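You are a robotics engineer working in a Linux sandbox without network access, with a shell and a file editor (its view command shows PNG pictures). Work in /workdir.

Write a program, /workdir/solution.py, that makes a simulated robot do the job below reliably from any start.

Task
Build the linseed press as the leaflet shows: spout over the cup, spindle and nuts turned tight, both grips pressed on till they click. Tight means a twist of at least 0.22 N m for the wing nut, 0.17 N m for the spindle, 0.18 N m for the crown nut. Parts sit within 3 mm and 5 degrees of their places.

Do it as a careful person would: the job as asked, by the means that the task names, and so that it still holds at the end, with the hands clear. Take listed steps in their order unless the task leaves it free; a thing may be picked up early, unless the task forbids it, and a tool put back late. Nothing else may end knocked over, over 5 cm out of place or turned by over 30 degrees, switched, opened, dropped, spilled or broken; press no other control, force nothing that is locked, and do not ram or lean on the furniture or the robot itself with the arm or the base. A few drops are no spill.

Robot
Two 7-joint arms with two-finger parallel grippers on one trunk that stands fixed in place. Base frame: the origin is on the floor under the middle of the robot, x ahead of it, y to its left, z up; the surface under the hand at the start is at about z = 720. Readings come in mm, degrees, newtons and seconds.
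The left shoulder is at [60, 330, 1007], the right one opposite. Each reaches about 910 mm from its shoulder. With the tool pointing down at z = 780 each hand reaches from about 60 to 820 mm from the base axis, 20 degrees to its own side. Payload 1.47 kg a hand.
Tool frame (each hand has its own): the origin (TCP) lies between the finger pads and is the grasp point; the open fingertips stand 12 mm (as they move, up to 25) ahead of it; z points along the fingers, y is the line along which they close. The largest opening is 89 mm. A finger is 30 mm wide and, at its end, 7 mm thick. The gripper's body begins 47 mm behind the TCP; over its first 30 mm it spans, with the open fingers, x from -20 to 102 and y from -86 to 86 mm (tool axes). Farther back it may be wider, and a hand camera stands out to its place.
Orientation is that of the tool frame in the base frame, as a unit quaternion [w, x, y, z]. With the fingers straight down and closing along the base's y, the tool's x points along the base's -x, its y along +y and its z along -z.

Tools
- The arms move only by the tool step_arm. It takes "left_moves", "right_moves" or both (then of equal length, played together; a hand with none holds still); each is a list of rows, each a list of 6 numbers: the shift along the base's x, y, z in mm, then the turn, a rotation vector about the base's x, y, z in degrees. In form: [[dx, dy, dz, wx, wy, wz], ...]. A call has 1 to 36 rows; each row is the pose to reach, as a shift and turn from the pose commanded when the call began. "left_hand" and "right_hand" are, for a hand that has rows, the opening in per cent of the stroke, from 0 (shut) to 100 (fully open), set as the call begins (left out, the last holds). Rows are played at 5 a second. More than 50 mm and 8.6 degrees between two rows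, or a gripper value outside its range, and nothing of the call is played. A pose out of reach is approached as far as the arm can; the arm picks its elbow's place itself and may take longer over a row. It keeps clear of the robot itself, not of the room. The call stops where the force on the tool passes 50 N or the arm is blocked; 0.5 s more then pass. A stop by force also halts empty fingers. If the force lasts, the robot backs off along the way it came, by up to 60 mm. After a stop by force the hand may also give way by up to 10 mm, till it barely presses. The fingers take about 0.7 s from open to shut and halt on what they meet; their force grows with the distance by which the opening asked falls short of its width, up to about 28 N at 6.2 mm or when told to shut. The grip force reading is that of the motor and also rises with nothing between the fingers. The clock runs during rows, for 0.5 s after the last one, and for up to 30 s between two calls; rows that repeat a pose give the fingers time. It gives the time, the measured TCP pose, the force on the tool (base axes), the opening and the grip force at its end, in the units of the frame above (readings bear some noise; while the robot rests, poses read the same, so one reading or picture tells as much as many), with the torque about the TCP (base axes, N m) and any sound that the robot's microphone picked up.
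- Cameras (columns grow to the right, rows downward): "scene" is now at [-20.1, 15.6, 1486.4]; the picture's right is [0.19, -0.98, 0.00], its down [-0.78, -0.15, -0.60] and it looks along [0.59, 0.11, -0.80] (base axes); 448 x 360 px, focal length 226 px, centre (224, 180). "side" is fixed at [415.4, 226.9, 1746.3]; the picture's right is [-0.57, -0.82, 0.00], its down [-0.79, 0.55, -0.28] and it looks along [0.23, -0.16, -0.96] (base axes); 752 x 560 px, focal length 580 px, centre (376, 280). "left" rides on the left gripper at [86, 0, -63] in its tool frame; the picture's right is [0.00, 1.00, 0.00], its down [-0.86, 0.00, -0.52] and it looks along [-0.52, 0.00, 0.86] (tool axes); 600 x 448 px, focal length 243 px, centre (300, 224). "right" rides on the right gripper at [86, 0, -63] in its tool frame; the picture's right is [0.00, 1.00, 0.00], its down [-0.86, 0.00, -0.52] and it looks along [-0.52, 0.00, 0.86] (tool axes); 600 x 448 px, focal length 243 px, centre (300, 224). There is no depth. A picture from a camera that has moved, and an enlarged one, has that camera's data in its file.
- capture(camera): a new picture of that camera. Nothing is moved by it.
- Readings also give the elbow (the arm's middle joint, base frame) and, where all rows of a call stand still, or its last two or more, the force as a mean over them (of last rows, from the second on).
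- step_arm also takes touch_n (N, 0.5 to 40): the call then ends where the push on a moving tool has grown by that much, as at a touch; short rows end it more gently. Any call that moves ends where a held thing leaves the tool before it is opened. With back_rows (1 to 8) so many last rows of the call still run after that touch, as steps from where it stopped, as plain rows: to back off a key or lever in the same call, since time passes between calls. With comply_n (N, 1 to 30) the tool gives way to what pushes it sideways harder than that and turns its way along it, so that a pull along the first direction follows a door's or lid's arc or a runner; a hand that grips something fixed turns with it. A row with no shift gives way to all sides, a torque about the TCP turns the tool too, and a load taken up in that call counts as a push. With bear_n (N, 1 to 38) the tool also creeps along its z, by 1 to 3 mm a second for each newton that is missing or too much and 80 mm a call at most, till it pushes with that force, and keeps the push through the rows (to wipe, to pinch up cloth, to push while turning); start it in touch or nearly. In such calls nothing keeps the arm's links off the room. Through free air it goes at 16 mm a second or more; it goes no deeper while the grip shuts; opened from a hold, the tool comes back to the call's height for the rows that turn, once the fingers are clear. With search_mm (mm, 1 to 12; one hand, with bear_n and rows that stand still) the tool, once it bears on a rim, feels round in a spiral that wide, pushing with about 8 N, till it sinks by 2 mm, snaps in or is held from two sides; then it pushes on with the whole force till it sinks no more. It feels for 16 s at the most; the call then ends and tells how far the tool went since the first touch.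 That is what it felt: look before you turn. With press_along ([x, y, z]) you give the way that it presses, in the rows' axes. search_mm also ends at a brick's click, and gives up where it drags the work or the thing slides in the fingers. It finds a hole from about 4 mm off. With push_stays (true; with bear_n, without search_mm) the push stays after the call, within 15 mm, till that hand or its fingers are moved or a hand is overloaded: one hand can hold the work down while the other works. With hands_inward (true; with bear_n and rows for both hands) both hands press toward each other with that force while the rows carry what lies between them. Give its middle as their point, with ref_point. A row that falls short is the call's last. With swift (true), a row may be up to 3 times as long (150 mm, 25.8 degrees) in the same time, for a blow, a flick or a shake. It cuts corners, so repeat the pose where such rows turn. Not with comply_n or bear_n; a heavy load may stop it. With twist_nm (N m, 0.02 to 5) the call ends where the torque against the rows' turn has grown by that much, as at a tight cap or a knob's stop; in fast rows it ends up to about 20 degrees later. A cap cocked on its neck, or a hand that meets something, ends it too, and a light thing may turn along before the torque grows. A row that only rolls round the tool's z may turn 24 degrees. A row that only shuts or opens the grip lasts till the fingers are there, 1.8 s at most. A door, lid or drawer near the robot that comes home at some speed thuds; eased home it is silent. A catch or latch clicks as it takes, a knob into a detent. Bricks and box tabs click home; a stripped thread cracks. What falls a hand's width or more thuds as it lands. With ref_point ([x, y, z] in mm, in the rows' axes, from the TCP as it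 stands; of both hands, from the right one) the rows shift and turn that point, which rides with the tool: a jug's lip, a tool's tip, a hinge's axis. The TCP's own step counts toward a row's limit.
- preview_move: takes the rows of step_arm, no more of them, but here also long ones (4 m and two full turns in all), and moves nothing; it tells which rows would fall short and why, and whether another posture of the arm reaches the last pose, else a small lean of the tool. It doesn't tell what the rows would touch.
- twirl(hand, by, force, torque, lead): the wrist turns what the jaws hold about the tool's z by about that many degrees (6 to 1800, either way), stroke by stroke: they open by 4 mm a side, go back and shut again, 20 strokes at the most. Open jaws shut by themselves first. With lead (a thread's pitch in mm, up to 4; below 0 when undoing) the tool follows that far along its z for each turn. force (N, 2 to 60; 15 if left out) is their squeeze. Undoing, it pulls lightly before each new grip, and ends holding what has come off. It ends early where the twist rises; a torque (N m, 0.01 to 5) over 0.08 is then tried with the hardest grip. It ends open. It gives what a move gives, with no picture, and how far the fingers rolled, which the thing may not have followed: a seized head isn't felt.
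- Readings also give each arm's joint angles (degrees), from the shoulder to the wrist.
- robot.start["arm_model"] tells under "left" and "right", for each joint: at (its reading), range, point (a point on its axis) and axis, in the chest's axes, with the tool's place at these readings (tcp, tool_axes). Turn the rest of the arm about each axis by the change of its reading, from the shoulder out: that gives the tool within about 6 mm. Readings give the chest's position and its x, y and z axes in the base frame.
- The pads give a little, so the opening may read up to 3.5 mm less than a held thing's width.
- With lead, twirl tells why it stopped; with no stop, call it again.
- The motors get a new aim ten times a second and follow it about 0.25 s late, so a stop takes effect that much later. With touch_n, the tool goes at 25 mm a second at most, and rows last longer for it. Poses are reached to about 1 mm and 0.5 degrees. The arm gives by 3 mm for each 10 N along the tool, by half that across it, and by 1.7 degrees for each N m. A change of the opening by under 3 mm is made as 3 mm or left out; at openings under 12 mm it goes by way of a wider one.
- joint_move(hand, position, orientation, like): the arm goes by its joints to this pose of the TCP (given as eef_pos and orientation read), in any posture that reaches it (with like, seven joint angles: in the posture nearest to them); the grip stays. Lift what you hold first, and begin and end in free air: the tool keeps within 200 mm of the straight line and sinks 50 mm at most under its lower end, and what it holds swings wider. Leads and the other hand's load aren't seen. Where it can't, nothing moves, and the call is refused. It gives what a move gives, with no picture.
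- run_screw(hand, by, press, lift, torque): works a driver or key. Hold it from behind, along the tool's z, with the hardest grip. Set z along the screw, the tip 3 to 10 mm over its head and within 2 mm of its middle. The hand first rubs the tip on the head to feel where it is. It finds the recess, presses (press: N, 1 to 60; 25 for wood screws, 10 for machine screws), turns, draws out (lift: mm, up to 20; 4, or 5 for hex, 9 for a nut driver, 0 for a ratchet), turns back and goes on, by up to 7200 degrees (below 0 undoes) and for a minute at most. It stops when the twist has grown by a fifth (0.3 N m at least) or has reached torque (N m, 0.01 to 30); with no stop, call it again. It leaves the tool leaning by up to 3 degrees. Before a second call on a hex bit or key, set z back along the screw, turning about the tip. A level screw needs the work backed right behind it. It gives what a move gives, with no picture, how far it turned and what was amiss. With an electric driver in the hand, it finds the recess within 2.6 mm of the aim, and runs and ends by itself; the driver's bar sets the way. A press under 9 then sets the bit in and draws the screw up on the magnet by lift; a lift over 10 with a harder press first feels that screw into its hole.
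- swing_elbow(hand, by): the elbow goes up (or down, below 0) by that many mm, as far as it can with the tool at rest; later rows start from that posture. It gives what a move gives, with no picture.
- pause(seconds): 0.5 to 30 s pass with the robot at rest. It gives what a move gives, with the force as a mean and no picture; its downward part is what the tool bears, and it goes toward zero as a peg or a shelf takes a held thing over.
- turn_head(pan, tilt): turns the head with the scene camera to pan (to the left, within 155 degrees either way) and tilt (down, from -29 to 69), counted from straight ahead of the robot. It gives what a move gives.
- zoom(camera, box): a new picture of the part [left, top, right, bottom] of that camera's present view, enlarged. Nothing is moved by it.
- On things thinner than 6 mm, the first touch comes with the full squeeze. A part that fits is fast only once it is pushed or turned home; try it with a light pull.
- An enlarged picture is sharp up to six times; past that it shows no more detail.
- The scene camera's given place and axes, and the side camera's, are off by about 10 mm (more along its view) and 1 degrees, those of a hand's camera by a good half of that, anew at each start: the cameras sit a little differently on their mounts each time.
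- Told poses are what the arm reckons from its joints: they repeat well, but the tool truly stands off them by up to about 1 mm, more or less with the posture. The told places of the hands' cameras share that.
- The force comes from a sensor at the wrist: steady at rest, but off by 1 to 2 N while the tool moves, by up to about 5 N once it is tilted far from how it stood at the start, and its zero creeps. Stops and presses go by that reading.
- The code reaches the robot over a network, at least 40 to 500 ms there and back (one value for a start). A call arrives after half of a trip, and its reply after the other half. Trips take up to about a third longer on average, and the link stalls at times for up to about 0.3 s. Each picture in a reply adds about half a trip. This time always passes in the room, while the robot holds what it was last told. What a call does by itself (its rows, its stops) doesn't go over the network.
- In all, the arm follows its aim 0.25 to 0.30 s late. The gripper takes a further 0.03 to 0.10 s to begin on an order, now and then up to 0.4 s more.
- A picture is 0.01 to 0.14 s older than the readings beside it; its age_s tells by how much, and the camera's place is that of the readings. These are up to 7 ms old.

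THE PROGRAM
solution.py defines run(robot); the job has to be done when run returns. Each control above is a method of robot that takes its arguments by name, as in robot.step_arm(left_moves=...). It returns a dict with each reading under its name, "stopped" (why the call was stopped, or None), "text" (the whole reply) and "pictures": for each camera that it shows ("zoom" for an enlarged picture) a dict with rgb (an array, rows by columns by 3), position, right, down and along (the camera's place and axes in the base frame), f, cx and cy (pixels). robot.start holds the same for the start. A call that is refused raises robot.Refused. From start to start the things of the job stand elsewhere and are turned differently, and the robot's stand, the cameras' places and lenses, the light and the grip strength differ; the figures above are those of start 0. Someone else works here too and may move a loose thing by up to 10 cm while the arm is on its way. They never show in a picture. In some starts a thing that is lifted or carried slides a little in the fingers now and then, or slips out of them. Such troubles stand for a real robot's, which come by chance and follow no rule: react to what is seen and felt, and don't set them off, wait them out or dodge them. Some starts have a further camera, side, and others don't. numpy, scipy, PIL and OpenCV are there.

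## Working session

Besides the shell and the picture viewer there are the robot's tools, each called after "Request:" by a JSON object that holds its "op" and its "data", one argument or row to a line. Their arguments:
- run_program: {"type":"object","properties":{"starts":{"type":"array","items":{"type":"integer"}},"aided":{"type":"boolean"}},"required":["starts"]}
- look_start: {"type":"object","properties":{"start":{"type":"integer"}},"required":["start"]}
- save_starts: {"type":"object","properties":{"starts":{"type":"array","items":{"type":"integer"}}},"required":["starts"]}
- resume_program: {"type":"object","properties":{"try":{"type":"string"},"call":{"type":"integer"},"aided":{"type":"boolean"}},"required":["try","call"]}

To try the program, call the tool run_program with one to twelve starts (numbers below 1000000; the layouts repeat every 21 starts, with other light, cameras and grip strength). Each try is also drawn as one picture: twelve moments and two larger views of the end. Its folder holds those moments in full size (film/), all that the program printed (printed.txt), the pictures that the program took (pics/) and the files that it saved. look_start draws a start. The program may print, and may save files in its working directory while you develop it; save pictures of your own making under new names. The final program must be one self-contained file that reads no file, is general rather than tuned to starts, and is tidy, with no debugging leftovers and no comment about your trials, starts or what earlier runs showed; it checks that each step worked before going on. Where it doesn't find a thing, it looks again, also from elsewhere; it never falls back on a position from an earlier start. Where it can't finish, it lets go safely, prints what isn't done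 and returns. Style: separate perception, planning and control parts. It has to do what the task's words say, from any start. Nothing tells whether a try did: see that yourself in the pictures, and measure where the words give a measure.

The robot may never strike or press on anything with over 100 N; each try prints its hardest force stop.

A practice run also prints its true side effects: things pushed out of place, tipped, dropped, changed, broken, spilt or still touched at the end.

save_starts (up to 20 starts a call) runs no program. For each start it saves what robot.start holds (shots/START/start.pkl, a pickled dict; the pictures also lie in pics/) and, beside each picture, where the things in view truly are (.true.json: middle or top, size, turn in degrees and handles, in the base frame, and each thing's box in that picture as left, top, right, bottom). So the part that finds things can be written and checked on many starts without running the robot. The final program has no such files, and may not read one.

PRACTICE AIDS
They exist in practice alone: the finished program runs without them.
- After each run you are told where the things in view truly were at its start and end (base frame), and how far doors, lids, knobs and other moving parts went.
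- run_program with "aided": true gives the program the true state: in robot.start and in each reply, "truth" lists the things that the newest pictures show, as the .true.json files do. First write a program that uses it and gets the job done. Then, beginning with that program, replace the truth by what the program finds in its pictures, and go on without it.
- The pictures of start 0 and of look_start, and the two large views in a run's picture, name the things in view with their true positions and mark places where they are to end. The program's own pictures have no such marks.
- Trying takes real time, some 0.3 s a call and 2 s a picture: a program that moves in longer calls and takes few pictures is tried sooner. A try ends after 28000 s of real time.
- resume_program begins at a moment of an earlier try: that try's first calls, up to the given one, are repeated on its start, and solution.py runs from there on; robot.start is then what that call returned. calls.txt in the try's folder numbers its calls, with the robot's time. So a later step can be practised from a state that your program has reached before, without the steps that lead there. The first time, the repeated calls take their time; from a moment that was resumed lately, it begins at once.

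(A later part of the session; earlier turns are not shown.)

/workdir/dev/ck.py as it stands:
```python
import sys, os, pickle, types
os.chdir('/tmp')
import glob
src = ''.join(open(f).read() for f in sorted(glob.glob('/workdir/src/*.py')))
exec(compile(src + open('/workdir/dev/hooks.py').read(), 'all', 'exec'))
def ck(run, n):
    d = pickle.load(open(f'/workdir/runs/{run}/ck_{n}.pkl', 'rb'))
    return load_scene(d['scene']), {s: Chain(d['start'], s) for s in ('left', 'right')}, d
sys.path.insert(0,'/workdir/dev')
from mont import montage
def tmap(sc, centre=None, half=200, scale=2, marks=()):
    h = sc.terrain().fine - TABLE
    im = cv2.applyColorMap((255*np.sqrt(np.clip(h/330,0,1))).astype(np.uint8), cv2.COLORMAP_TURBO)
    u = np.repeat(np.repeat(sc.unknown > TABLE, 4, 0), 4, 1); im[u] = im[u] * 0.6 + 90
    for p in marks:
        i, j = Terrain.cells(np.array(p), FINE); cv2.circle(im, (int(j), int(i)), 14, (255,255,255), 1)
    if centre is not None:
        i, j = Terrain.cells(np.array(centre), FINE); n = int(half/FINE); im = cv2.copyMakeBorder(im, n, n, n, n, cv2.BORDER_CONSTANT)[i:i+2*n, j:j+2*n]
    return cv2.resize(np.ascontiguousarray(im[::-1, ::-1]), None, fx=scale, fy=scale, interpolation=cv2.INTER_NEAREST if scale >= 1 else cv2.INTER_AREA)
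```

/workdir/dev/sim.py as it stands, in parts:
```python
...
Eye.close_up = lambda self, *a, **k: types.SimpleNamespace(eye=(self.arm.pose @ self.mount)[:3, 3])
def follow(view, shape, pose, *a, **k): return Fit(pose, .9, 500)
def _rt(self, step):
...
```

```bash
cd /workdir; N=50 W=190 ./lg 047_start220 551 643 'PLAN.*\(|FIT|TROUBLE|PRINT|STOP'; dev/simall 0,1,2,3,4 5,6,7,8,9
```

```text
[552] PLAN bar 0.4s (left 7.6 lean 0 0 tcp [0.0 0.0 30.0] w 22.8 from [373.0 -143.0 720.0] to [355.0 -75.0 720.0] 0 38.8 34.8)
[552] PLAN grip 1.4s (right 18.7 lean 0 0 tcp [-21.0 0.0 26.0] w 23 from [559.0 131.0 731.0] to [476.0 75.0 731.0] 90 39.0 35.0)
[552] PLAN grip 1.4s (right 16.5 lean 30 60 tcp [19.0 0.0 34.0] w 23 from [454.0 -183.0 731.0] to [430.0 45.0 720.0] 0 39.0 35.0)
[552] PLAN spindle 0.7s (right 20.2 lean 55 55 tcp [18.0 0.0 46.0] w 27.8 from [821.0 -179.0 724.0] to [821.0 -179.0 724.0] 80 43.8 43.8)
[557] FIT look_at spindle 0.82 n=183 at [846.1 -187.9 723.7] d [-0.9 0.1 -0.5] w [-0. -0. -0.7]
[557] FIT look_at spindle 0.82 n=190 at [846.1 -188. 723.8] d [-0. -0. -0.] w [-0.2 -0. 0.]
[568] FIT identify spindle spot [808. -151.72 720.] 0.79 n=382 mid [804.7 -154.36 731.36] lean 79
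[568] PLAN spindle 0.3s (right 22.3 lean 24 60 tcp [18.0 0.0 71.0] w 27.8 from [827.0 -193.0 724.0] to [610.0 -61.0 849.0] 0 43.8 39.8)
[571] FIT look_at spindle 0.70 n=252 at [826.5 -192.2 724.1] d [-0.9 1. -0.] w [0. 0. -0.]
[571] FIT look_at spindle 0.73 n=253 at [826.7 -192.7 724.4] d [0.2 -0.4 -0.2] w [-0.5 -0.3 -0.1]
[577] TROUBLE J was refused: it found no way there; nothing moved
[580] FIT look_at_press base 0.72 n=181 at [609.3 -61.7 719.5] d [-0.4 -0.4 -1.] w [0. 0. -0.1]
[582] FIT look_in_hand spindle 0.58 n=302 at [610.5 -61.6 901.8] d [0.4 0.2 -0.3] w [0.2 -0. 0.3]
[583] FIT line_up crosshead 0.77 n=256 at [609.7 -61.6 858.1] d [-0. -0.4 -1.1] w [0. 0. 0.]
[587] 1043.7 s r 14x[-0. -0. -20.] {touch_n: 4} -> [593.7 -71.5 930.6] F [-0.4 1.3 -1.9] M [-0.08 0.14 -0.19] w 27.6 [20 17 0 139 -15 -37 7] STOP touch; the commanded pose now lies on the ro
[593] FIT reach_for spindle 0.73 n=268 at [610.1 -61.5 859.2] d [0.4 0.1 0.5] w [0.1 -0.1 0.]
[636] 1159.7 s r 20x[0. 0. -0.77 -0. 0. -266.2] {twist_nm: 0.2} -> [609.8 -61.7 928.7] F [0.8 2.1 0.7] M [0.02 0.04 -0.32] w 27.2 [26 29 0 84 0 67 14] STOP the torque grew by the amount aske
[640] PRINT The spindle is tight at 0.38 N m.
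[643] FIT check spindle 0.67 n=219 at [610. -61.4 849.1] d [0.3 -0.4 0.4] w [0.2 -0. -0.]
[643] PRINT off 0.0 1.0 0.0 1.0 0.0 1.4
[643] PRINT done 16 calls 643 cpu 19 wall 1968 []
Traceback (most recent call last):
  File "/workdir/dev/sim.py", line 127, in <module>
    for n in sys.argv[1].split(,): simulate(int(n))
                                     ~~~~~~~~^^^^^^^^
  File "/workdir/dev/sim.py", line 111, in simulate
    try: job.do(step)
         ~~~~~~^^^^^^
  File "all", line 2942, in do
  File "all", line 2849, in persist
  File "all", line 2936, in attempt
  File "all", line 2811, in check
  File "all", line 1039, in with_spout
  File "all", line 732, in sweep
AttributeError: types.SimpleNamespace object has no attribute pixel_size
Traceback (most recent call last):
  File "/workdir/dev/sim.py", line 127, in <module>
    for n in sys.argv[1].split(,): simulate(int(n))
                                     ~~~~~~~~^^^^^^^^
  File "/workdir/dev/sim.py", line 111, in simulate
    try: job.do(step)
         ~~~~~~^^^^^^
  File "all", line 2942, in do
  File "all", line 2849, in persist
  File "all", line 2936, in attempt
  File "all", line 2811, in check
  File "all", line 1039, in with_spout
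  File "all", line 732, in sweep
AttributeError: types.SimpleNamespace object has no attribute pixel_size
```

```bash
cd /workdir; sed -i 's/^def follow(view, shape, pose, \*a, \*\*k): return Fit(pose, .9, 500)/&\ndef with_spout(views, fit): return fit/' dev/sim.py; dev/simall 0,1,2,3,4 5,6,7,8,9
```

```text
The wing nut is tight at 0.50 N m.
The wing nut is tight at 0.50 N m.
The spindle is tight at 0.50 N m.
The crown nut is tight at 0.50 N m.
0 55s [move_aside7:pillar]
The wing nut is tight at 0.50 N m.
The wing nut is tight at 0.50 N m.
The spindle is tight at 0.50 N m.
The crown nut is tight at 0.50 N m.
1 25s []
The wing nut is tight at 0.50 N m.
The wing nut is tight at 0.50 N m.
The spindle is tight at 0.50 N m.
The crown nut is tight at 0.50 N m.
2 39s [grip right lean 51 at [-22.0, -18.0, 20.0] way [-49.0, -11.0, -0.0], draw_near15:spindle]
The wing nut is tight at 0.50 N m.
The wing nut is tight at 0.50 N m.
The spindle is tight at 0.50 N m.
The crown nut is tight at 0.50 N m.
3 27s []
The wing nut is tight at 0.50 N m.
The wing nut is tight at 0.50 N m.
The spindle is tight at 0.50 N m.
The crown nut is tight at 0.50 N m.
4 28s [move_aside15:spindle, move_aside19:grip]
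The wing nut is tight at 0.50 N m.
The wing nut is tight at 0.50 N m.
The spindle is tight at 0.50 N m.
The crown nut is tight at 0.50 N m.
5 30s [move_aside19:grip]
The wing nut is tight at 0.50 N m.
The wing nut is tight at 0.50 N m.
The spindle is tight at 0.50 N m.
The crown nut is tight at 0.50 N m.
6 47s [rake right lean 45 at [-31.0, 87.0, 20.0] way [-69.0, -41.0, -0.0], draw_near10:crosshead]
The wing nut is tight at 0.50 N m.
The wing nut is tight at 0.50 N m.
The spindle is tight at 0.50 N m.
The crown nut is tight at 0.50 N m.
7 35s [detour1:2/0.0s, detour2:2/0.0s, move_aside15:spindle, move_aside19:grip]
The wing nut is tight at 0.50 N m.
The wing nut is tight at 0.50 N m.
The spindle is tight at 0.50 N m.
The crown nut is tight at 0.50 N m.
8 31s [move_aside19:grip]
The wing nut is tight at 0.50 N m.
The wing nut is tight at 0.50 N m.
The spindle is tight at 0.50 N m.
The crown nut is tight at 0.50 N m.
9 31s [move_aside16:bar]
```

```bash
cd /workdir; dev/simall 10,11,12,13,14 15,16,17,18,19,20; ./mk '{"resume":"046_start210/ck_66.pkl","judge":1,"until":5}'
```

```text
The crown nut is tight at 0.50 N m.
12 31s [grip right lean 0 at [-65.0, -31.0, 56.0] way [-48.0, -11.0, -0.0], move_aside19:grip]
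The wing nut is tight at 0.50 N m.
The wing nut is tight at 0.50 N m.
The spindle is tight at 0.50 N m.
The crown nut is tight at 0.50 N m.
13 27s [move_aside0:grip, move_aside1:pan]
The wing nut is tight at 0.50 N m.
The wing nut is tight at 0.50 N m.
The spindle is tight at 0.50 N m.
The crown nut is tight at 0.50 N m.
14 28s []
The wing nut is tight at 0.50 N m.
The wing nut is tight at 0.50 N m.
The spindle is tight at 0.50 N m.
The crown nut is tight at 0.50 N m.
15 29s [move_aside0:grip]
The wing nut is tight at 0.50 N m.
The wing nut is tight at 0.50 N m.
The spindle is tight at 0.50 N m.
The crown nut is tight at 0.50 N m.
16 24s []
The wing nut is tight at 0.50 N m.
The wing nut is tight at 0.50 N m.
The spindle is tight at 0.50 N m.
The crown nut is tight at 0.50 N m.
17 34s [move_aside0:grip, move_aside16:bar]
The wing nut is tight at 0.50 N m.
The wing nut is tight at 0.50 N m.
The spindle is tight at 0.50 N m.
The crown nut is tight at 0.50 N m.
18 32s [grip right lean 25 at [4.0, 0.0, 18.0] way [-0.0, -0.0, -0.0], draw_near0:spindle, move_aside1:spindle]
The wing nut is tight at 0.50 N m.
The wing nut is tight at 0.50 N m.
The spindle is tight at 0.50 N m.
The crown nut is tight at 0.50 N m.
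19 24s [move_aside19:grip]
Traceback (most recent call last):
  File "/workdir/dev/sim.py", line 128, in <module>
    for n in sys.argv[1].split(,): simulate(int(n))
                                     ~~~~~~~~^^^^^^^^
  File "/workdir/dev/sim.py", line 106, in simulate
    job = make(n, edit); t = time.process_time()
  File "/workdir/dev/sim.py", line 95, in make
    sc, _, d = scene_of(n)
               ~~~~~~~~^^^
  File "/workdir/dev/sim.py", line 93, in scene_of
    return ck(f{"027" if n < 12 else "028"}_start{n}, 46)
  File "<string>", line 7, in ck
FileNotFoundError: [Errno 2] No such file or directory: /workdir/runs/028_start20/ck_46.pkl
```

Request:
{"op": "resume_program", "data": {
  "try": "046_start210",
  "call": 66,
  "aided": true
}}

```text
start 210: the program ran to its end; ended at 289 s after 100 calls; force stops 0; side effects: none; picture: runs/048_start210/film.png
truly, at the start (base frame, mm): press base middle [603.0, 36.0, 811.0], turned -90.0 degrees; catch cup middle [485.0, 421.0, 736.0], turned 159.0 degrees; drip pan middle [717.0, 446.0, 729.0], turned 99.0 degrees; drain plate middle [526.0, 345.0, 726.0], turned 82.0 degrees; cage ring middle [651.0, 297.0, 731.0], turned -98.0 degrees; cage ring middle [774.0, 86.0, 731.0], turned -46.0 degrees; cage ring middle [765.0, 173.0, 731.0], turned -89.0 degrees; linseed puck middle [771.0, 0.0, 732.0], turned -164.0 degrees; press piston middle [819.0, -68.0, 738.0], turned 173.0 degrees; crosshead middle [665.0, -177.0, 732.0], turned -90.0 degrees; pillar middle [727.0, -110.0, 794.0], turned -90.0 degrees; thick washer middle [463.0, -198.0, 723.0], turned 54.0 degrees; pillar middle [727.0, -230.0, 794.0], turned -90.0 degrees; thick washer middle [485.0, -59.0, 723.0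], turned 74.0 degrees; turning bar middle [377.0, 82.0, 734.0], turned 39.0 degrees; wing nut middle [422.0, -39.0, 730.0], turned 55.0 degrees
truly, at the end (base frame, mm): press base middle [603.0, 36.0, 811.0], turned -90.0 degrees; catch cup middle [549.0, 36.0, 751.0], turned 128.0 degrees; drip pan middle [617.0, 36.0, 781.0], turned -90.0 degrees; drain plate middle [628.0, 36.0, 782.0], turned 42.0 degrees; cage ring middle [629.0, 36.0, 787.0], turned -108.0 degrees; cage ring middle [774.0, 86.0, 731.0], turned -46.0 degrees; cage ring middle [765.0, 173.0, 731.0], turned -89.0 degrees; linseed puck middle [629.0, 36.0, 800.0], turned -131.0 degrees; press piston middle [819.0, -68.0, 738.0], turned 173.0 degrees; crosshead middle [665.0, -177.0, 732.0], turned -90.0 degrees; pillar middle [727.0, -110.0, 794.0], turned -90.0 degrees; thick washer middle [463.0, -198.0, 723.0], turned 54.0 degrees; pillar middle [727.0, -230.0, 794.0], turned -90.0 degrees; thick washer middle [485.0, -59.0, 723.0], turned 74.0 degrees; turning bar middle [377.0, 82.0, 734.0], turned 39.0 degrees; wing nut middle [422.0, -39.0, 730.0], turned 55.0 degrees
off 0.0 1.0 1.0
done 5 calls 166 cpu 34 wall 221 ['72:pan is not where']
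```

```bash
cd /workdir; ls runs | tail -3; N=30 W=170 ./lg 048_start210 66 170 'FIT (identify|look_at|check) (pan|puck)|TROUBLE|LOWER'; ./mk '{}'; awk 'length>120' src/*.py | head
```

```text
046_start230
047_start220
048_start210
[72] FIT look_at pan 0.24 n=785 at [696.6 450.4 718.7] d [-7.7 7.2 -1.3] w [0. 0. 0.5]
[72] TROUBLE the pan is not where it was
[80] FIT identify pan spot [716.09 444.99 720.] 0.83 n=1016 mid [677.97 410.35 729.62] lean 0
[83] FIT look_at pan 0.78 n=793 at [666.5 408.3 722.] d [0.2 0.1 1.8] w [-0. -0. -0.1]
[96] LOWER True 3.4 (short 2)
[99] FIT check pan 0.81 n=877 at [628.3 35.3 774.4] d [0.3 -0.2 2.2] w [-0.2 0. -0.]
[117] LOWER True 3.4 (short 3)
[139] LOWER True 4.0 (short 4.5)
[147] FIT look_at puck 0.87 n=261 at [771. -1.1 721.9] d [0.4 1.3 1.9] w [0. 0. 0.]
[163] LOWER True -1.6 (short 0.0)
[166] FIT check puck 0.85 n=293 at [629.5 34.9 790.5] d [1.3 -0.3 3.3] w [-0.2 0.2 -0.]
```

Request:
{"op": "run_program", "data": {
  "starts": [317,321,322,323,326,327,330,333,334,315,319,325],
  "aided": true
}}

```text
start 317: the program ran to its end; ended at 1444 s after 881 calls; force stops 0; side effects: none; picture: runs/049_start317/film.png
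truly, at the start (base frame, mm): press base middle [620.0, 23.0, 811.0], turned -88.0 degrees; catch cup middle [397.0, -22.0, 736.0], turned 139.0 degrees; drip pan middle [575.0, 204.0, 729.0], turned -125.0 degrees; drain plate middle [509.0, 385.0, 726.0], turned 171.0 degrees; cage ring middle [724.0, 203.0, 731.0], turned 148.0 degrees; cage ring middle [618.0, 345.0, 731.0], turned 165.0 degrees; cage ring middle [440.0, 156.0, 731.0], turned 53.0 degrees; linseed puck middle [771.0, 0.0, 732.0], turned 88.0 degrees; press piston middle [532.0, -167.0, 738.0], turned -97.0 degrees; crosshead middle [616.0, -233.0, 732.0], turned -95.0 degrees; pillar middle [709.0, -139.0, 794.0], turned -89.0 degrees; thick washer middle [519.0, -260.0, 723.0], turned -101.0 degrees; pillar middle [711.0, -259.0, 794.0], turned -89.0 degrees; thick washer middle [427.0, -154.0, 723.0], turned -87.0 degrees; turning bar middle [867.0, -228.0, 734.0], turned -160.0 degrees; wing nut middle [306.0, -128.0, 730.0], turned -34.0 degrees
truly, at the end (base frame, mm): press base middle [620.0, 23.0, 811.0], turned -88.0 degrees; catch cup middle [567.0, 21.0, 751.0], turned 111.0 degrees; drip pan middle [633.0, 23.0, 781.0], turned -88.0 degrees; drain plate middle [645.0, 23.0, 782.0], turned 129.0 degrees; cage ring middle [645.0, 23.0, 805.0], turned 122.0 degrees; cage ring middle [645.0, 23.0, 787.0], turned 121.0 degrees; cage ring middle [645.0, 23.0, 823.0], turned 44.0 degrees; linseed puck middle [645.0, 23.0, 800.0], turned 102.0 degrees; press piston middle [645.0, 23.0, 830.0], turned -80.0 degrees; crosshead middle [645.0, 24.0, 872.0], turned -88.0 degrees; pillar middle [643.0, 91.0, 797.0], turned -71.0 degrees; thick washer middle [648.0, -44.0, 881.0], turned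 -84.0 degrees; pillar middle [647.0, -45.0, 797.0], turned -57.0 degrees; thick washer middle [641.0, 91.0, 881.0], turned -56.0 degrees; turning bar middle [645.0, 24.0, 930.0], turned 134.0 degrees; wing nut middle [642.0, 92.0, 894.0], turned -53.0 degrees
The press is built.
off 0.9 0.9 0.9 0.9 0.9 0.9
done 20 calls 879 cpu 147 wall 2882 ['71:pan is not where']

start 321: the program ran to its end; ended at 1604 s after 892 calls; force stops 0; side effects: none; picture: runs/049_start321/film.png
truly, at the start (base frame, mm): press base middle [600.0, -39.0, 811.0], turned -93.0 degrees; catch cup middle [568.0, 198.0, 736.0], turned 138.0 degrees; drip pan middle [757.0, 150.0, 729.0], turned 30.0 degrees; drain plate middle [492.0, 274.0, 726.0], turned 106.0 degrees; cage ring middle [411.0, 326.0, 731.0], turned -64.0 degrees; cage ring middle [684.0, 305.0, 731.0], turned -79.0 degrees; cage ring middle [786.0, -26.0, 731.0], turned 25.0 degrees; linseed puck middle [713.0, -193.0, 732.0], turned 2.0 degrees; press piston middle [502.0, -328.0, 738.0], turned -14.0 degrees; crosshead middle [916.0, -244.0, 732.0], turned 112.0 degrees; pillar middle [648.0, -193.0, 794.0], turned -91.0 degrees; thick washer middle [565.0, -374.0, 723.0], turned -154.0 degrees; pillar middle [645.0, -313.0, 794.0], turned -91.0 degrees; thick washer middle [477.0, -58.0, 723.0], turned 97.0 degrees; turning bar middle [579.0, -262.0, 734.0], turned -84.0 degrees; wing nut middle [364.0, -40.0, 730.0], turned -142.0 degrees
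truly, at the end (base frame, mm): press base middle [600.0, -38.0, 811.0], turned -94.0 degrees; catch cup middle [547.0, -36.0, 751.0], turned 135.0 degrees; drip pan middle [613.0, -39.0, 781.0], turned -94.0 degrees; drain plate middle [626.0, -40.0, 782.0], turned 87.0 degrees; cage ring middle [626.0, -40.0, 787.0], turned -84.0 degrees; cage ring middle [626.0, -40.0, 805.0], turned -127.0 degrees; cage ring middle [625.0, -40.0, 823.0], turned -21.0 degrees; linseed puck middle [625.0, -40.0, 800.0], turned 68.0 degrees; press piston middle [625.0, -39.0, 830.0], turned 14.0 degrees; crosshead middle [626.0, -40.0, 872.0], turned -94.0 degrees; pillar middle [629.0, 27.0, 797.0], turned -64.0 degrees; thick washer middle [621.0, -108.0, 881.0], turned -127.0 degrees; pillar middle [620.0, -108.0, 797.0], turned -63.0 degrees; thick washer middle [630.0, 28.0, 881.0], turned 108.0 degrees; turning bar middle [626.0, -39.0, 930.0], turned -166.0 degrees; wing nut middle [621.0, -108.0, 894.0], turned -176.0 degrees
The press is built.
off 1.1 1.1 1.1 0.3 0.3 0.7
done 20 calls 887 cpu 155 wall 2996 ['138:puck has moved', '211:place for ring is']

start 322: the program ran to its end; ended at 1484 s after 907 calls; force stops 0; side effects: none; picture: runs/049_start322/film.png
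truly, at the start (base frame, mm): press base middle [575.0, 43.0, 811.0], turned -88.0 degrees; catch cup middle [405.0, -20.0, 736.0], turned 126.0 degrees; drip pan middle [778.0, 198.0, 729.0], turned 21.0 degrees; drain plate middle [564.0, 205.0, 726.0], turned -153.0 degrees; cage ring middle [522.0, 313.0, 731.0], turned -63.0 degrees; cage ring middle [409.0, 405.0, 731.0], turned 179.0 degrees; cage ring middle [640.0, 279.0, 731.0], turned 99.0 degrees; linseed puck middle [750.0, 24.0, 732.0], turned -18.0 degrees; press piston middle [505.0, -181.0, 738.0], turned 74.0 degrees; crosshead middle [371.0, -272.0, 732.0], turned 103.0 degrees; pillar middle [747.0, -68.0, 794.0], turned -99.0 degrees; thick washer middle [433.0, 66.0, 723.0], turned 179.0 degrees; pillar middle [728.0, -187.0, 794.0], turned -100.0 degrees; thick washer middle [474.0, -108.0, 723.0], turned -27.0 degrees; turning bar middle [597.0, -208.0, 734.0], turned 95.0 degrees; wing nut middle [724.0, -257.0, 730.0], turned 44.0 degrees
truly, at the end (base frame, mm): press base middle [575.0, 43.0, 811.0], turned -88.0 degrees; catch cup middle [521.0, 41.0, 751.0], turned 158.0 degrees; drip pan middle [588.0, 44.0, 781.0], turned -88.0 degrees; drain plate middle [600.0, 45.0, 782.0], turned 175.0 degrees; cage ring middle [600.0, 44.0, 787.0], turned -103.0 degrees; cage ring middle [600.0, 43.0, 823.0], turned 123.0 degrees; cage ring middle [600.0, 44.0, 805.0], turned 56.0 degrees; linseed puck middle [600.0, 45.0, 800.0], turned -51.0 degrees; press piston middle [600.0, 43.0, 830.0], turned 93.0 degrees; crosshead middle [600.0, 44.0, 872.0], turned 92.0 degrees; pillar middle [603.0, -24.0, 797.0], turned -88.0 degrees; thick washer middle [603.0, -23.0, 881.0], turned 167.0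 degrees; pillar middle [597.0, 112.0, 797.0], turned -57.0 degrees; thick washer middle [596.0, 112.0, 881.0], turned -11.0 degrees; turning bar middle [600.0, 43.0, 930.0], turned 74.0 degrees; wing nut middle [602.0, -24.0, 894.0], turned 13.0 degrees
The press is built.
off 1.1 0.1 0.1 0.9 1.1 0.9
done 20 calls 905 cpu 94 wall 2671 ['192:ring is not properly', '603:spindle is not where']

start 323: the program ran to its end; ended at 1531 s after 896 calls; force stops 0; side effects: none; picture: runs/049_start323/film.png
truly, at the start (base frame, mm): press base middle [545.0, 106.0, 811.0], turned -89.0 degrees; catch cup middle [683.0, 338.0, 736.0], turned 6.0 degrees; drip pan middle [720.0, 233.0, 729.0], turned 105.0 degrees; drain plate middle [311.0, 102.0, 726.0], turned 12.0 degrees; cage ring middle [697.0, 96.0, 731.0], turned -9.0 degrees; cage ring middle [450.0, 305.0, 731.0], turned 102.0 degrees; cage ring middle [575.0, 337.0, 731.0], turned 102.0 degrees; linseed puck middle [533.0, 432.0, 732.0], turned 25.0 degrees; press piston middle [731.0, 2.0, 738.0], turned 97.0 degrees; crosshead middle [749.0, -175.0, 732.0], turned 88.0 degrees; pillar middle [677.0, -110.0, 794.0], turned -90.0 degrees; thick washer middle [354.0, -209.0, 723.0], turned -84.0 degrees; pillar middle [677.0, -230.0, 794.0], turned -90.0 degrees; thick washer middle [324.0, -90.0, 723.0], turned 164.0 degrees; turning bar middle [547.0, -144.0, 734.0], turned -85.0 degrees; wing nut middle [607.0, -78.0, 730.0], turned 113.0 degrees
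truly, at the end (base frame, mm): press base middle [545.0, 107.0, 811.0], turned -89.0 degrees; catch cup middle [492.0, 105.0, 751.0], turned -10.0 degrees; drip pan middle [559.0, 107.0, 781.0], turned -89.0 degrees; drain plate middle [571.0, 108.0, 782.0], turned -14.0 degrees; cage ring middle [569.0, 108.0, 823.0], turned -29.0 degrees; cage ring middle [568.0, 108.0, 805.0], turned 52.0 degrees; cage ring middle [570.0, 108.0, 787.0], turned 52.0 degrees; linseed puck middle [570.0, 108.0, 800.0], turned -36.0 degrees; press piston middle [569.0, 109.0, 830.0], turned 127.0 degrees; crosshead middle [570.0, 107.0, 872.0], turned 91.0 degrees; pillar middle [569.0, 176.0, 797.0], turned -54.0 degrees; thick washer middle [569.0, 175.0, 881.0], turned -39.0 degrees; pillar middle [572.0, 40.0, 797.0], turned -54.0 degrees; thick washer middle [572.0, 39.0, 881.0], turned -164.0 degrees; turning bar middle [571.0, 107.0, 930.0], turned -78.0 degrees; wing nut middle [569.0, 175.0, 894.0], turned 146.0 degrees
The press is built.
off 1.2 0.6 2.1 1.1 0.6 1.9
done 20 calls 895 cpu 69 wall 3001 ['98:plate slipped out of', '580:spindle slipped out of']

start 326: the program ran to its end; ended at 1657 s after 932 calls; force stops 0; side effects: none; picture: runs/049_start326/film.png
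truly, at the start (base frame, mm): press base middle [580.0, -19.0, 811.0], turned 170.0 degrees; catch cup middle [756.0, 158.0, 736.0], turned 18.0 degrees; drip pan middle [896.0, -155.0, 729.0], turned -86.0 degrees; drain plate middle [382.0, 105.0, 726.0], turned 96.0 degrees; cage ring middle [615.0, 331.0, 731.0], turned -94.0 degrees; cage ring middle [754.0, -88.0, 731.0], turned 153.0 degrees; cage ring middle [701.0, 247.0, 731.0], turned 86.0 degrees; linseed puck middle [530.0, 197.0, 732.0], turned -173.0 degrees; press piston middle [418.0, -250.0, 738.0], turned 67.0 degrees; crosshead middle [652.0, -218.0, 732.0], turned -84.0 degrees; pillar middle [738.0, -231.0, 794.0], turned -96.0 degrees; thick washer middle [629.0, -378.0, 723.0], turned -36.0 degrees; pillar middle [727.0, -350.0, 794.0], turned -96.0 degrees; thick washer middle [511.0, -217.0, 723.0], turned 21.0 degrees; turning bar middle [343.0, -365.0, 734.0], turned 107.0 degrees; wing nut middle [916.0, -259.0, 730.0], turned 133.0 degrees
truly, at the end (base frame, mm): press base middle [580.0, -19.0, 811.0], turned 170.0 degrees; catch cup middle [589.0, 33.0, 751.0], turned -27.0 degrees; drip pan middle [578.0, -33.0, 781.0], turned 170.0 degrees; drain plate middle [576.0, -45.0, 782.0], turned 84.0 degrees; cage ring middle [575.0, -44.0, 787.0], turned -130.0 degrees; cage ring middle [575.0, -45.0, 823.0], turned 171.0 degrees; cage ring middle [575.0, -45.0, 805.0], turned 51.0 degrees; linseed puck middle [575.0, -45.0, 800.0], turned 158.0 degrees; press piston middle [576.0, -45.0, 830.0], turned 85.0 degrees; crosshead middle [576.0, -44.0, 872.0], turned -10.0 degrees; pillar middle [509.0, -33.0, 797.0], turned -55.0 degrees; thick washer middle [508.0, -33.0, 881.0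], turned -56.0 degrees; pillar middle [642.0, -56.0, 797.0], turned -70.0 degrees; thick washer middle [642.0, -56.0, 881.0], turned 20.0 degrees; turning bar middle [576.0, -44.0, 930.0], turned -80.0 degrees; wing nut middle [509.0, -32.0, 894.0], turned 56.0 degrees
Stopped because the crown nut does not go into its place. Not fitted: crown nut, grip, grip.
done 17 calls 932 cpu 168 wall 3500 ['130:pan has slid in', '753:crown nut is not', '810:crown nut does not', '821:crown nut does not', '832:crown nut does not', '861:crown nut does not', '872:crown nut does not', '883:crown nut does not', '911:crown nut does not', '922:crown nut does not', '922:crown nut does not']

start 327: the program ran to its end; ended at 1793 s after 913 calls; force stops 0; side effects: none; picture: runs/049_start327/film.png
truly, at the start (base frame, mm): press base middle [704.0, -152.0, 811.0], turned -175.0 degrees; catch cup middle [462.0, 69.0, 736.0], turned -151.0 degrees; drip pan middle [722.0, 60.0, 729.0], turned -142.0 degrees; drain plate middle [360.0, 151.0, 726.0], turned -49.0 degrees; cage ring middle [365.0, -85.0, 731.0], turned 73.0 degrees; cage ring middle [756.0, 249.0, 731.0], turned 57.0 degrees; cage ring middle [479.0, -97.0, 731.0], turned -88.0 degrees; linseed puck middle [527.0, -1.0, 732.0], turned 80.0 degrees; press piston middle [371.0, -280.0, 738.0], turned -65.0 degrees; crosshead middle [653.0, -403.0, 732.0], turned -90.0 degrees; pillar middle [721.0, -336.0, 794.0], turned -91.0 degrees; thick washer middle [450.0, -436.0, 723.0], turned -84.0 degrees; pillar middle [719.0, -456.0, 794.0], turned -91.0 degrees; thick washer middle [479.0, -173.0, 723.0], turned -165.0 degrees; turning bar middle [570.0, -398.0, 734.0], turned 88.0 degrees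; wing nut middle [508.0, -311.0, 730.0], turned -166.0 degrees
truly, at the end (base frame, mm): press base middle [664.0, -169.0, 811.0], turned 180.0 degrees; catch cup middle [665.0, -116.0, 751.0], turned -122.0 degrees; drip pan middle [663.0, -182.0, 781.0], turned 180.0 degrees; drain plate middle [664.0, -194.0, 782.0], turned -85.0 degrees; cage ring middle [664.0, -194.0, 805.0], turned 70.0 degrees; cage ring middle [664.0, -194.0, 823.0], turned -29.0 degrees; cage ring middle [663.0, -193.0, 787.0], turned -89.0 degrees; linseed puck middle [664.0, -194.0, 800.0], turned 74.0 degrees; press piston middle [663.0, -194.0, 830.0], turned -65.0 degrees; crosshead middle [665.0, -194.0, 872.0], turned -1.0 degrees; pillar middle [731.0, -195.0, 797.0], turned -91.0 degrees; thick washer middle [733.0, -195.0, 881.0], turned -55.0 degrees; pillar middle [595.0, -194.0, 797.0], turned -75.0 degrees; thick washer middle [597.0, -194.0, 881.0], turned -167.0 degrees; turning bar middle [665.0, -194.0, 930.0], turned -87.0 degrees; wing nut middle [732.0, -195.0, 894.0], turned 172.0 degrees
The press is built.
off 0.0 1.4 0.0 0.0 0.0 1.0
done 20 calls 910 cpu 157 wall 3373 ['88:pan is not where', '115:pan slipped out of', '222:ring slipped out of']

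start 330: the program ran to its end; ended at 1416 s after 847 calls; force stops 0; side effects: none; picture: runs/049_start330/film.png
truly, at the start (base frame, mm): press base middle [584.0, -45.0, 811.0], turned -89.0 degrees; catch cup middle [578.0, 149.0, 736.0], turned -10.0 degrees; drip pan middle [731.0, 155.0, 729.0], turned -36.0 degrees; drain plate middle [387.0, 102.0, 726.0], turned -16.0 degrees; cage ring middle [433.0, -3.0, 731.0], turned 8.0 degrees; cage ring middle [584.0, 253.0, 731.0], turned 47.0 degrees; cage ring middle [726.0, 311.0, 731.0], turned 75.0 degrees; linseed puck middle [772.0, -78.0, 732.0], turned 151.0 degrees; press piston middle [358.0, -298.0, 738.0], turned -173.0 degrees; crosshead middle [366.0, -145.0, 732.0], turned -112.0 degrees; pillar middle [710.0, -215.0, 794.0], turned -80.0 degrees; thick washer middle [638.0, -331.0, 723.0], turned -102.0 degrees; pillar middle [730.0, -334.0, 794.0], turned -80.0 degrees; thick washer middle [469.0, -117.0, 723.0], turned -173.0 degrees; turning bar middle [565.0, -253.0, 734.0], turned 7.0 degrees; wing nut middle [804.0, -194.0, 730.0], turned 82.0 degrees
truly, at the end (base frame, mm): press base middle [584.0, -45.0, 811.0], turned -89.0 degrees; catch cup middle [530.0, -47.0, 751.0], turned -9.0 degrees; drip pan middle [597.0, -45.0, 781.0], turned -89.0 degrees; drain plate middle [609.0, -45.0, 782.0], turned -30.0 degrees; cage ring middle [609.0, -45.0, 805.0], turned 10.0 degrees; cage ring middle [609.0, -45.0, 823.0], turned 21.0 degrees; cage ring middle [609.0, -45.0, 787.0], turned 30.0 degrees; linseed puck middle [608.0, -45.0, 800.0], turned -165.0 degrees; press piston middle [609.0, -45.0, 830.0], turned -140.0 degrees; crosshead middle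 [608.0, -45.0, 872.0], turned -89.0 degrees; pillar middle [607.0, 23.0, 797.0], turned -76.0 degrees; thick washer middle [608.0, 23.0, 881.0], turned -70.0 degrees; pillar middle [610.0, -113.0, 797.0], turned -75.0 degrees; thick washer middle [610.0, -113.0, 881.0], turned 173.0 degrees; turning bar middle [608.0, -45.0, 930.0], turned 42.0 degrees; wing nut middle [610.0, -113.0, 894.0], turned 85.0 degrees
The press is built.
off 0.4 0.4 0.4 0.4 1.1 0.4
done 20 calls 843 cpu 64 wall 2764 []

start 333: the program ran to its end; ended at 1425 s after 892 calls; force stops 0; side effects: none; picture: runs/049_start333/film.png
truly, at the start (base frame, mm): press base middle [613.0, -1.0, 811.0], turned -89.0 degrees; catch cup middle [508.0, 377.0, 736.0], turned -135.0 degrees; drip pan middle [765.0, 229.0, 729.0], turned -175.0 degrees; drain plate middle [757.0, 112.0, 726.0], turned 93.0 degrees; cage ring middle [429.0, 232.0, 731.0], turned -39.0 degrees; cage ring middle [537.0, 158.0, 731.0], turned 90.0 degrees; cage ring middle [764.0, -53.0, 731.0], turned -82.0 degrees; linseed puck middle [760.0, 347.0, 732.0], turned -135.0 degrees; press piston middle [446.0, -201.0, 738.0], turned 112.0 degrees; crosshead middle [661.0, -210.0, 732.0], turned -89.0 degrees; pillar middle [725.0, -169.0, 794.0], turned -85.0 degrees; thick washer middle [427.0, 27.0, 723.0], turned 91.0 degrees; pillar middle [735.0, -289.0, 794.0], turned -85.0 degrees; thick washer middle [417.0, -52.0, 723.0], turned 152.0 degrees; turning bar middle [545.0, -280.0, 734.0], turned 57.0 degrees; wing nut middle [842.0, -137.0, 730.0], turned 31.0 degrees
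truly, at the end (base frame, mm): press base middle [613.0, -1.0, 811.0], turned -89.0 degrees; catch cup middle [560.0, -2.0, 751.0], turned -149.0 degrees; drip pan middle [626.0, -1.0, 781.0], turned -89.0 degrees; drain plate middle [638.0, -1.0, 782.0], turned 108.0 degrees; cage ring middle [636.0, -2.0, 805.0], turned -64.0 degrees; cage ring middle [637.0, -1.0, 787.0], turned 55.0 degrees; cage ring middle [636.0, -2.0, 823.0], turned -33.0 degrees; linseed puck middle [637.0, -1.0, 800.0], turned 147.0 degrees; press piston middle [635.0, -2.0, 830.0], turned 130.0 degrees; crosshead middle [639.0, 0.0, 872.0], turned -89.0 degrees; pillar middle [637.0, 67.0, 797.0], turned -72.0 degrees; thick washer middle [640.0, -69.0, 881.0], turned 76.0 degrees; pillar middle [640.0, -69.0, 797.0], turned -73.0 degrees; thick washer middle [636.0, 67.0, 881.0], turned 166.0 degrees; turning bar middle [639.0, 0.0, 930.0], turned 66.0 degrees; wing nut middle [639.0, -69.0, 894.0], turned 8.0 degrees
The press is built.
off 0.4 1.1 2.5 2.5 1.1 3.3
done 20 calls 891 cpu 70 wall 2839 []

start 334: the program ran to its end; ended at 1527 s after 950 calls; force stops 0; side effects: none; picture: runs/049_start334/film.png
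truly, at the start (base frame, mm): press base middle [515.0, -58.0, 811.0], turned -93.0 degrees; catch cup middle [317.0, 194.0, 736.0], turned 148.0 degrees; drip pan middle [693.0, 111.0, 729.0], turned 113.0 degrees; drain plate middle [316.0, 283.0, 726.0], turned -163.0 degrees; cage ring middle [467.0, 129.0, 731.0], turned -135.0 degrees; cage ring middle [480.0, 228.0, 731.0], turned 100.0 degrees; cage ring middle [563.0, 168.0, 731.0], turned -7.0 degrees; linseed puck middle [741.0, -72.0, 732.0], turned -151.0 degrees; press piston middle [670.0, -60.0, 738.0], turned -13.0 degrees; crosshead middle [593.0, -258.0, 732.0], turned -95.0 degrees; pillar middle [715.0, -229.0, 794.0], turned -104.0 degrees; thick washer middle [368.0, -275.0, 723.0], turned -126.0 degrees; pillar middle [686.0, -346.0, 794.0], turned -104.0 degrees; thick washer middle [689.0, -138.0, 723.0], turned -15.0 degrees; turning bar middle [495.0, -247.0, 734.0], turned -70.0 degrees; wing nut middle [854.0, -180.0, 730.0], turned 101.0 degrees
truly, at the end (base frame, mm): press base middle [515.0, -58.0, 811.0], turned -93.0 degrees; catch cup middle [461.0, -56.0, 751.0], turned 100.0 degrees; drip pan middle [528.0, -59.0, 781.0], turned -93.0 degrees; drain plate middle [540.0, -59.0, 782.0], turned 159.0 degrees; cage ring middle [540.0, -60.0, 805.0], turned -151.0 degrees; cage ring middle [539.0, -60.0, 787.0], turned 65.0 degrees; cage ring middle [540.0, -60.0, 823.0], turned -28.0 degrees; linseed puck middle [539.0, -58.0, 800.0], turned -93.0 degrees; press piston middle [540.0, -60.0, 830.0], turned -16.0 degrees; crosshead middle [540.0, -59.0, 872.0], turned -93.0 degrees; pillar middle [536.0, -128.0, 797.0], turned -78.0 degrees; thick washer middle [537.0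, -127.0, 881.0], turned -108.0 degrees; pillar middle [544.0, 8.0, 797.0], turned -63.0 degrees; thick washer middle [544.0, 9.0, 881.0], turned 12.0 degrees; turning bar middle [540.0, -59.0, 930.0], turned 80.0 degrees; wing nut middle [536.0, -127.0, 894.0], turned 113.0 degrees
The press is built.
off 0.3 1.2 0.7 0.7 1.6 0.7
done 20 calls 948 cpu 74 wall 2818 ['144:puck slipped out of', '201:ring slipped out of', '252:ring slipped out of', '741:place for bar is']

start 315: the program ran to its end; ended at 1493 s after 837 calls; force stops 0; side effects: none; picture: runs/049_start315/film.png
truly, at the start (base frame, mm): press base middle [603.0, 36.0, 811.0], turned -90.0 degrees; catch cup middle [485.0, 421.0, 736.0], turned 159.0 degrees; drip pan middle [717.0, 446.0, 729.0], turned 99.0 degrees; drain plate middle [526.0, 345.0, 726.0], turned 82.0 degrees; cage ring middle [651.0, 297.0, 731.0], turned -98.0 degrees; cage ring middle [774.0, 86.0, 731.0], turned -46.0 degrees; cage ring middle [765.0, 173.0, 731.0], turned -89.0 degrees; linseed puck middle [771.0, 0.0, 732.0], turned -164.0 degrees; press piston middle [819.0, -68.0, 738.0], turned 173.0 degrees; crosshead middle [665.0, -177.0, 732.0], turned -90.0 degrees; pillar middle [727.0, -110.0, 794.0], turned -90.0 degrees; thick washer middle [463.0, -198.0, 723.0], turned 54.0 degrees; pillar middle [727.0, -230.0, 794.0], turned -90.0 degrees; thick washer middle [485.0, -59.0, 723.0], turned 74.0 degrees; turning bar middle [377.0, 82.0, 734.0], turned 39.0 degrees; wing nut middle [422.0, -39.0, 730.0], turned 55.0 degrees
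truly, at the end (base frame, mm): press base middle [603.0, 36.0, 811.0], turned -90.0 degrees; catch cup middle [549.0, 36.0, 751.0], turned 128.0 degrees; drip pan middle [616.0, 37.0, 781.0], turned -90.0 degrees; drain plate middle [628.0, 37.0, 782.0], turned 51.0 degrees; cage ring middle [628.0, 36.0, 787.0], turned -111.0 degrees; cage ring middle [628.0, 35.0, 823.0], turned -56.0 degrees; cage ring middle [628.0, 35.0, 805.0], turned -106.0 degrees; linseed puck middle [628.0, 37.0, 800.0], turned -136.0 degrees; press piston middle [628.0, 36.0, 830.0], turned 158.0 degrees; crosshead middle [628.0, 36.0, 872.0], turned -90.0 degrees; pillar middle [628.0, -32.0, 797.0], turned -74.0 degrees; thick washer middle [629.0, -32.0, 881.0], turned 37.0 degrees; pillar middle [628.0, 104.0, 797.0], turned -45.0 degrees; thick washer middle [629.0, 104.0, 881.0], turned 104.0 degrees; turning bar middle [628.0, 35.0, 930.0], turned 19.0 degrees; wing nut middle [628.0, -32.0, 894.0], turned 8.0 degrees
The press is built.
off 1.0 0.0 1.0 1.0 1.0 0.0
done 20 calls 835 cpu 89 wall 2904 []

start 319: the program ran to its end; ended at 1359 s after 846 calls; force stops 0; side effects: none; picture: runs/049_start319/film.png
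truly, at the start (base frame, mm): press base middle [537.0, -55.0, 811.0], turned -90.0 degrees; catch cup middle [335.0, 260.0, 736.0], turned -119.0 degrees; drip pan middle [701.0, 10.0, 729.0], turned 96.0 degrees; drain plate middle [252.0, 193.0, 726.0], turned -63.0 degrees; cage ring middle [463.0, 167.0, 731.0], turned 78.0 degrees; cage ring middle [340.0, 108.0, 731.0], turned -49.0 degrees; cage ring middle [639.0, 122.0, 731.0], turned -72.0 degrees; linseed puck middle [728.0, 188.0, 732.0], turned 170.0 degrees; press piston middle [398.0, -70.0, 738.0], turned 136.0 degrees; crosshead middle [354.0, -199.0, 732.0], turned -104.0 degrees; pillar middle [684.0, -221.0, 794.0], turned -93.0 degrees; thick washer middle [536.0, -338.0, 723.0], turned -82.0 degrees; pillar middle [677.0, -341.0, 794.0], turned -93.0 degrees; thick washer middle [686.0, -88.0, 723.0], turned -127.0 degrees; turning bar middle [477.0, -246.0, 734.0], turned 30.0 degrees; wing nut middle [418.0, -321.0, 730.0], turned 12.0 degrees
truly, at the end (base frame, mm): press base middle [537.0, -55.0, 811.0], turned -90.0 degrees; catch cup middle [483.0, -55.0, 751.0], turned -118.0 degrees; drip pan middle [550.0, -55.0, 781.0], turned -90.0 degrees; drain plate middle [562.0, -55.0, 782.0], turned -78.0 degrees; cage ring middle [562.0, -54.0, 823.0], turned 49.0 degrees; cage ring middle [562.0, -54.0, 805.0], turned -48.0 degrees; cage ring middle [561.0, -54.0, 787.0], turned -109.0 degrees; linseed puck middle [563.0, -54.0, 800.0], turned -100.0 degrees; press piston middle [563.0, -55.0, 830.0], turned 121.0 degrees; crosshead middle [563.0, -55.0, 872.0], turned -90.0 degrees; pillar middle [562.0, 13.0, 797.0], turned -60.0 degrees; pillar middle [562.0, -122.0, 797.0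], turned -59.0 degrees; thick washer middle [563.0, 13.0, 881.0], turned -105.0 degrees; turning bar middle [563.0, -55.0, 930.0], turned 22.0 degrees; wing nut middle [562.0, 13.0, 894.0], turned 11.0 degrees; wing nut middle [562.0, -123.0, 894.0], turned 173.0 degrees
The press is built.
off 0.0 1.4 1.0 1.0 1.4 1.0
done 20 calls 845 cpu 72 wall 2692 ['50:cup is not where']

start 325: the program ran to its end; ended at 1723 s after 912 calls; force stops 0; side effects: none; picture: runs/049_start325/film.png
truly, at the start (base frame, mm): press base middle [585.0, -62.0, 811.0], turned -89.0 degrees; catch cup middle [353.0, 242.0, 736.0], turned 78.0 degrees; drip pan middle [723.0, 231.0, 729.0], turned 129.0 degrees; drain plate middle [484.0, 380.0, 726.0], turned 161.0 degrees; cage ring middle [798.0, -20.0, 731.0], turned 95.0 degrees; cage ring middle [788.0, 80.0, 731.0], turned 18.0 degrees; cage ring middle [381.0, 48.0, 731.0], turned -113.0 degrees; linseed puck middle [534.0, 198.0, 732.0], turned 101.0 degrees; press piston middle [720.0, -83.0, 738.0], turned 5.0 degrees; crosshead middle [557.0, -259.0, 732.0], turned -112.0 degrees; pillar middle [749.0, -217.0, 794.0], turned -93.0 degrees; thick washer middle [640.0, -334.0, 723.0], turned -150.0 degrees; pillar middle [743.0, -336.0, 794.0], turned -93.0 degrees; thick washer middle [649.0, -233.0, 723.0], turned -79.0 degrees; turning bar middle [373.0, -142.0, 734.0], turned -65.0 degrees; wing nut middle [816.0, -206.0, 730.0], turned 123.0 degrees
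truly, at the end (base frame, mm): press base middle [585.0, -62.0, 811.0], turned -89.0 degrees; catch cup middle [532.0, -62.0, 751.0], turned 34.0 degrees; drip pan middle [598.0, -61.0, 781.0], turned -89.0 degrees; drain plate middle [610.0, -62.0, 782.0], turned 116.0 degrees; cage ring middle [611.0, -62.0, 823.0], turned 97.0 degrees; cage ring middle [611.0, -62.0, 805.0], turned 65.0 degrees; cage ring middle [611.0, -61.0, 787.0], turned -117.0 degrees; linseed puck middle [611.0, -61.0, 800.0], turned 68.0 degrees; press piston middle [611.0, -62.0, 830.0], turned 19.0 degrees; crosshead middle [611.0, -61.0, 872.0], turned -90.0 degrees; pillar middle [609.0, 6.0, 797.0], turned -59.0 degrees; thick washer middle [610.0, 7.0, 881.0], turned -120.0 degrees; pillar middle [610.0, -130.0, 797.0], turned -59.0 degrees; thick washer middle [611.0, -130.0, 881.0], turned -74.0 degrees; turning bar middle [611.0, -61.0, 930.0], turned -97.0 degrees; wing nut middle [611.0, -130.0, 894.0], turned 79.0 degrees
The press is built.
off 0.4 1.2 1.1 1.1 1.2 1.1
done 20 calls 909 cpu 81 wall 3060 ['337:washer slipped out of', '850:grip slipped out of']
```

```bash
cd /workdir; N=60 W=200 ./lg 049_start326 745 835 'PLAN.*\(|FIT|TROUBLE|STOP|LOWER|HINTS'
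```

```text
[745] FIT check bar 0.74 n=475 at [575.8 -44.4 916.2] d [0.4 -0.4 0.3] w [-0.1 -0. 0.1]
[745] PLAN crown nut 0.2s (left 3.3 lean 0 0 tcp [0.0 0.0 30.0] w 26.8 from [469.0 308.0 720.0] to [575.0 -44.0 928.0] 0 42.8 38.8)
[750] FIT look_at crown nut 0.87 n=234 at [469.2 307.6 720.9] d [0.2 -0.3 0.9] w [0. 0. 0.]
[753] TROUBLE the crown nut is not properly between the fingers
[763] FIT identify crown nut spot [469.23 307.61 720.] NONE
[769] HINTS [[568.0 307.0 720.0] [368.0 517.0 720.0]]
[775] FIT identify crown nut spot [568.37 307.07 720.] 0.75 n=333 mid [568.11 307.27 723.11] lean 175
[775] PLAN crown nut 2.4s (left 26.4 lean 55 30 tcp [-15.0 0.0 -8.0] w 26.8 from [569.0 307.0 741.0] to [470.0 120.0 733.0] 90 42.8 38.8)
[778] FIT look_at crown nut 0.66 n=252 at [568.6 307.1 736.6] d [-0.4 -0.1 -4.3] w [0. 0. 0.]
[786] FIT look_in_hand crown nut 0.72 n=317 at [465.4 119.6 758.4] d [-4.8 -0. -1.] w [0.2 -4.7 -0.1]
[788] 1338.7 s l 9x[0. -0. -13.] {touch_n: 3} -> [485.2 120.1 749.2] F [0.5 -0.4 0.7] w 26.5 [19 44 2 90 11 78 16] STOP touch; the commanded pose now lies on the rows line as far along as the tool got
[790] PLAN crown nut 0.3s (right 14.4 lean 60 30 tcp [-15.0 0.0 23.0] w 26.8 from [470.0 120.0 733.0] to [575.0 -44.0 928.0] 0 42.8 38.8)
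[795] FIT look_at crown nut 0.75 n=232 at [469.4 121.1 731.7] d [-1.1 1. -1.7] w [-0. 0. 0.9]
[795] FIT look_at crown nut 0.74 n=232 at [469.3 121.1 731.7] d [-0. -0. -0.] w [-0. 0.2 -0.]
[803] FIT look_at_press base 0.86 n=234 at [575.1 -43.1 720.4] d [-0.4 0.9 -0.1] w [0. 0. 0.1]
[805] FIT look_in_hand crown nut 0.66 n=240 at [575.4 -46.2 959.7] d [0.1 -2.5 -0.9] w [0.5 -0.2 0.1]
[806] FIT line_up guide 0.71 n=136 at [575.7 -42.6 849.7] d [0.2 1.4 1.] w [0. 0. 0.]
[808] 1373.7 s r 9x[-0. 0. -13.] {touch_n: 4} -> [572.9 -24.6 967.3] F [0.1 0.8 0.8] w 25.2 [42 40 -1 62 -25 95 -57] STOP touch; the commanded pose now lies on the rows line as far along as the tool g
[810] FIT look_in_hand crown nut 0.63 n=248 at [576.7 -45.9 943.9] d [0. -0.1 0.] w [0.1 0.2 -0.1]
[810] LOWER False 15.2 (short 6.3)
[810] TROUBLE the crown nut does not go into its place
[814] FIT look_at_press base 0.86 n=234 at [575.2 -43.7 720.4] d [-0.3 0.3 -0.1] w [0. 0. 0.1]
[816] FIT look_in_hand crown nut 0.64 n=247 at [575.5 -44.2 959.4] d [-0. 0.1 0.] w [-0.1 0. -0.]
[817] FIT line_up guide 0.72 n=135 at [575.7 -42.8 849.6] d [0.3 1.2 0.9] w [0. 0. 0.]
[819] 1401.5 s r 9x[0. 0. -13.] {touch_n: 4} -> [573.3 -24.6 967.4] F [-0.3 1.2 0.5] M [-0.19 0.01 -0.01] w 25.2 [41 40 0 62 -26 95 -57] STOP touch; the commanded pose now lies on the rows line as far
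[821] FIT look_in_hand crown nut 0.63 n=248 at [576.5 -46. 943.9] d [0. 0. 0.] w [-0.1 0.1 -0.1]
[821] LOWER False 15.1 (short 6.3)
[821] TROUBLE the crown nut does not go into its place
[825] FIT look_at_press base 0.85 n=233 at [575.2 -43.7 720.7] d [-0.2 0.2 0.2] w [0. 0. -0.]
[827] FIT look_in_hand crown nut 0.63 n=248 at [575.6 -44.5 959.6] d [-0. -0. -0.] w [0.1 0. -0.]
[828] FIT line_up guide 0.74 n=136 at [575.8 -42.9 849.8] d [0.4 1.1 1.1] w [0. 0. 0.]
[830] 1428.5 s r 9x[0. 0. -13.] {touch_n: 4} -> [573.4 -24.8 967.5] F [-0.4 1.3 0.4] M [-0.21 -0.02 0.01] w 25.2 [41 40 1 61 -26 95 -56] STOP touch; the commanded pose now lies on the rows line as far
[832] FIT look_in_hand crown nut 0.62 n=248 at [576.9 -46.4 944.] d [0.1 0. 0.] w [-0. 0. -0.]
[832] LOWER False 15.1 (short 6.3)
[832] TROUBLE the crown nut does not go into its place
```

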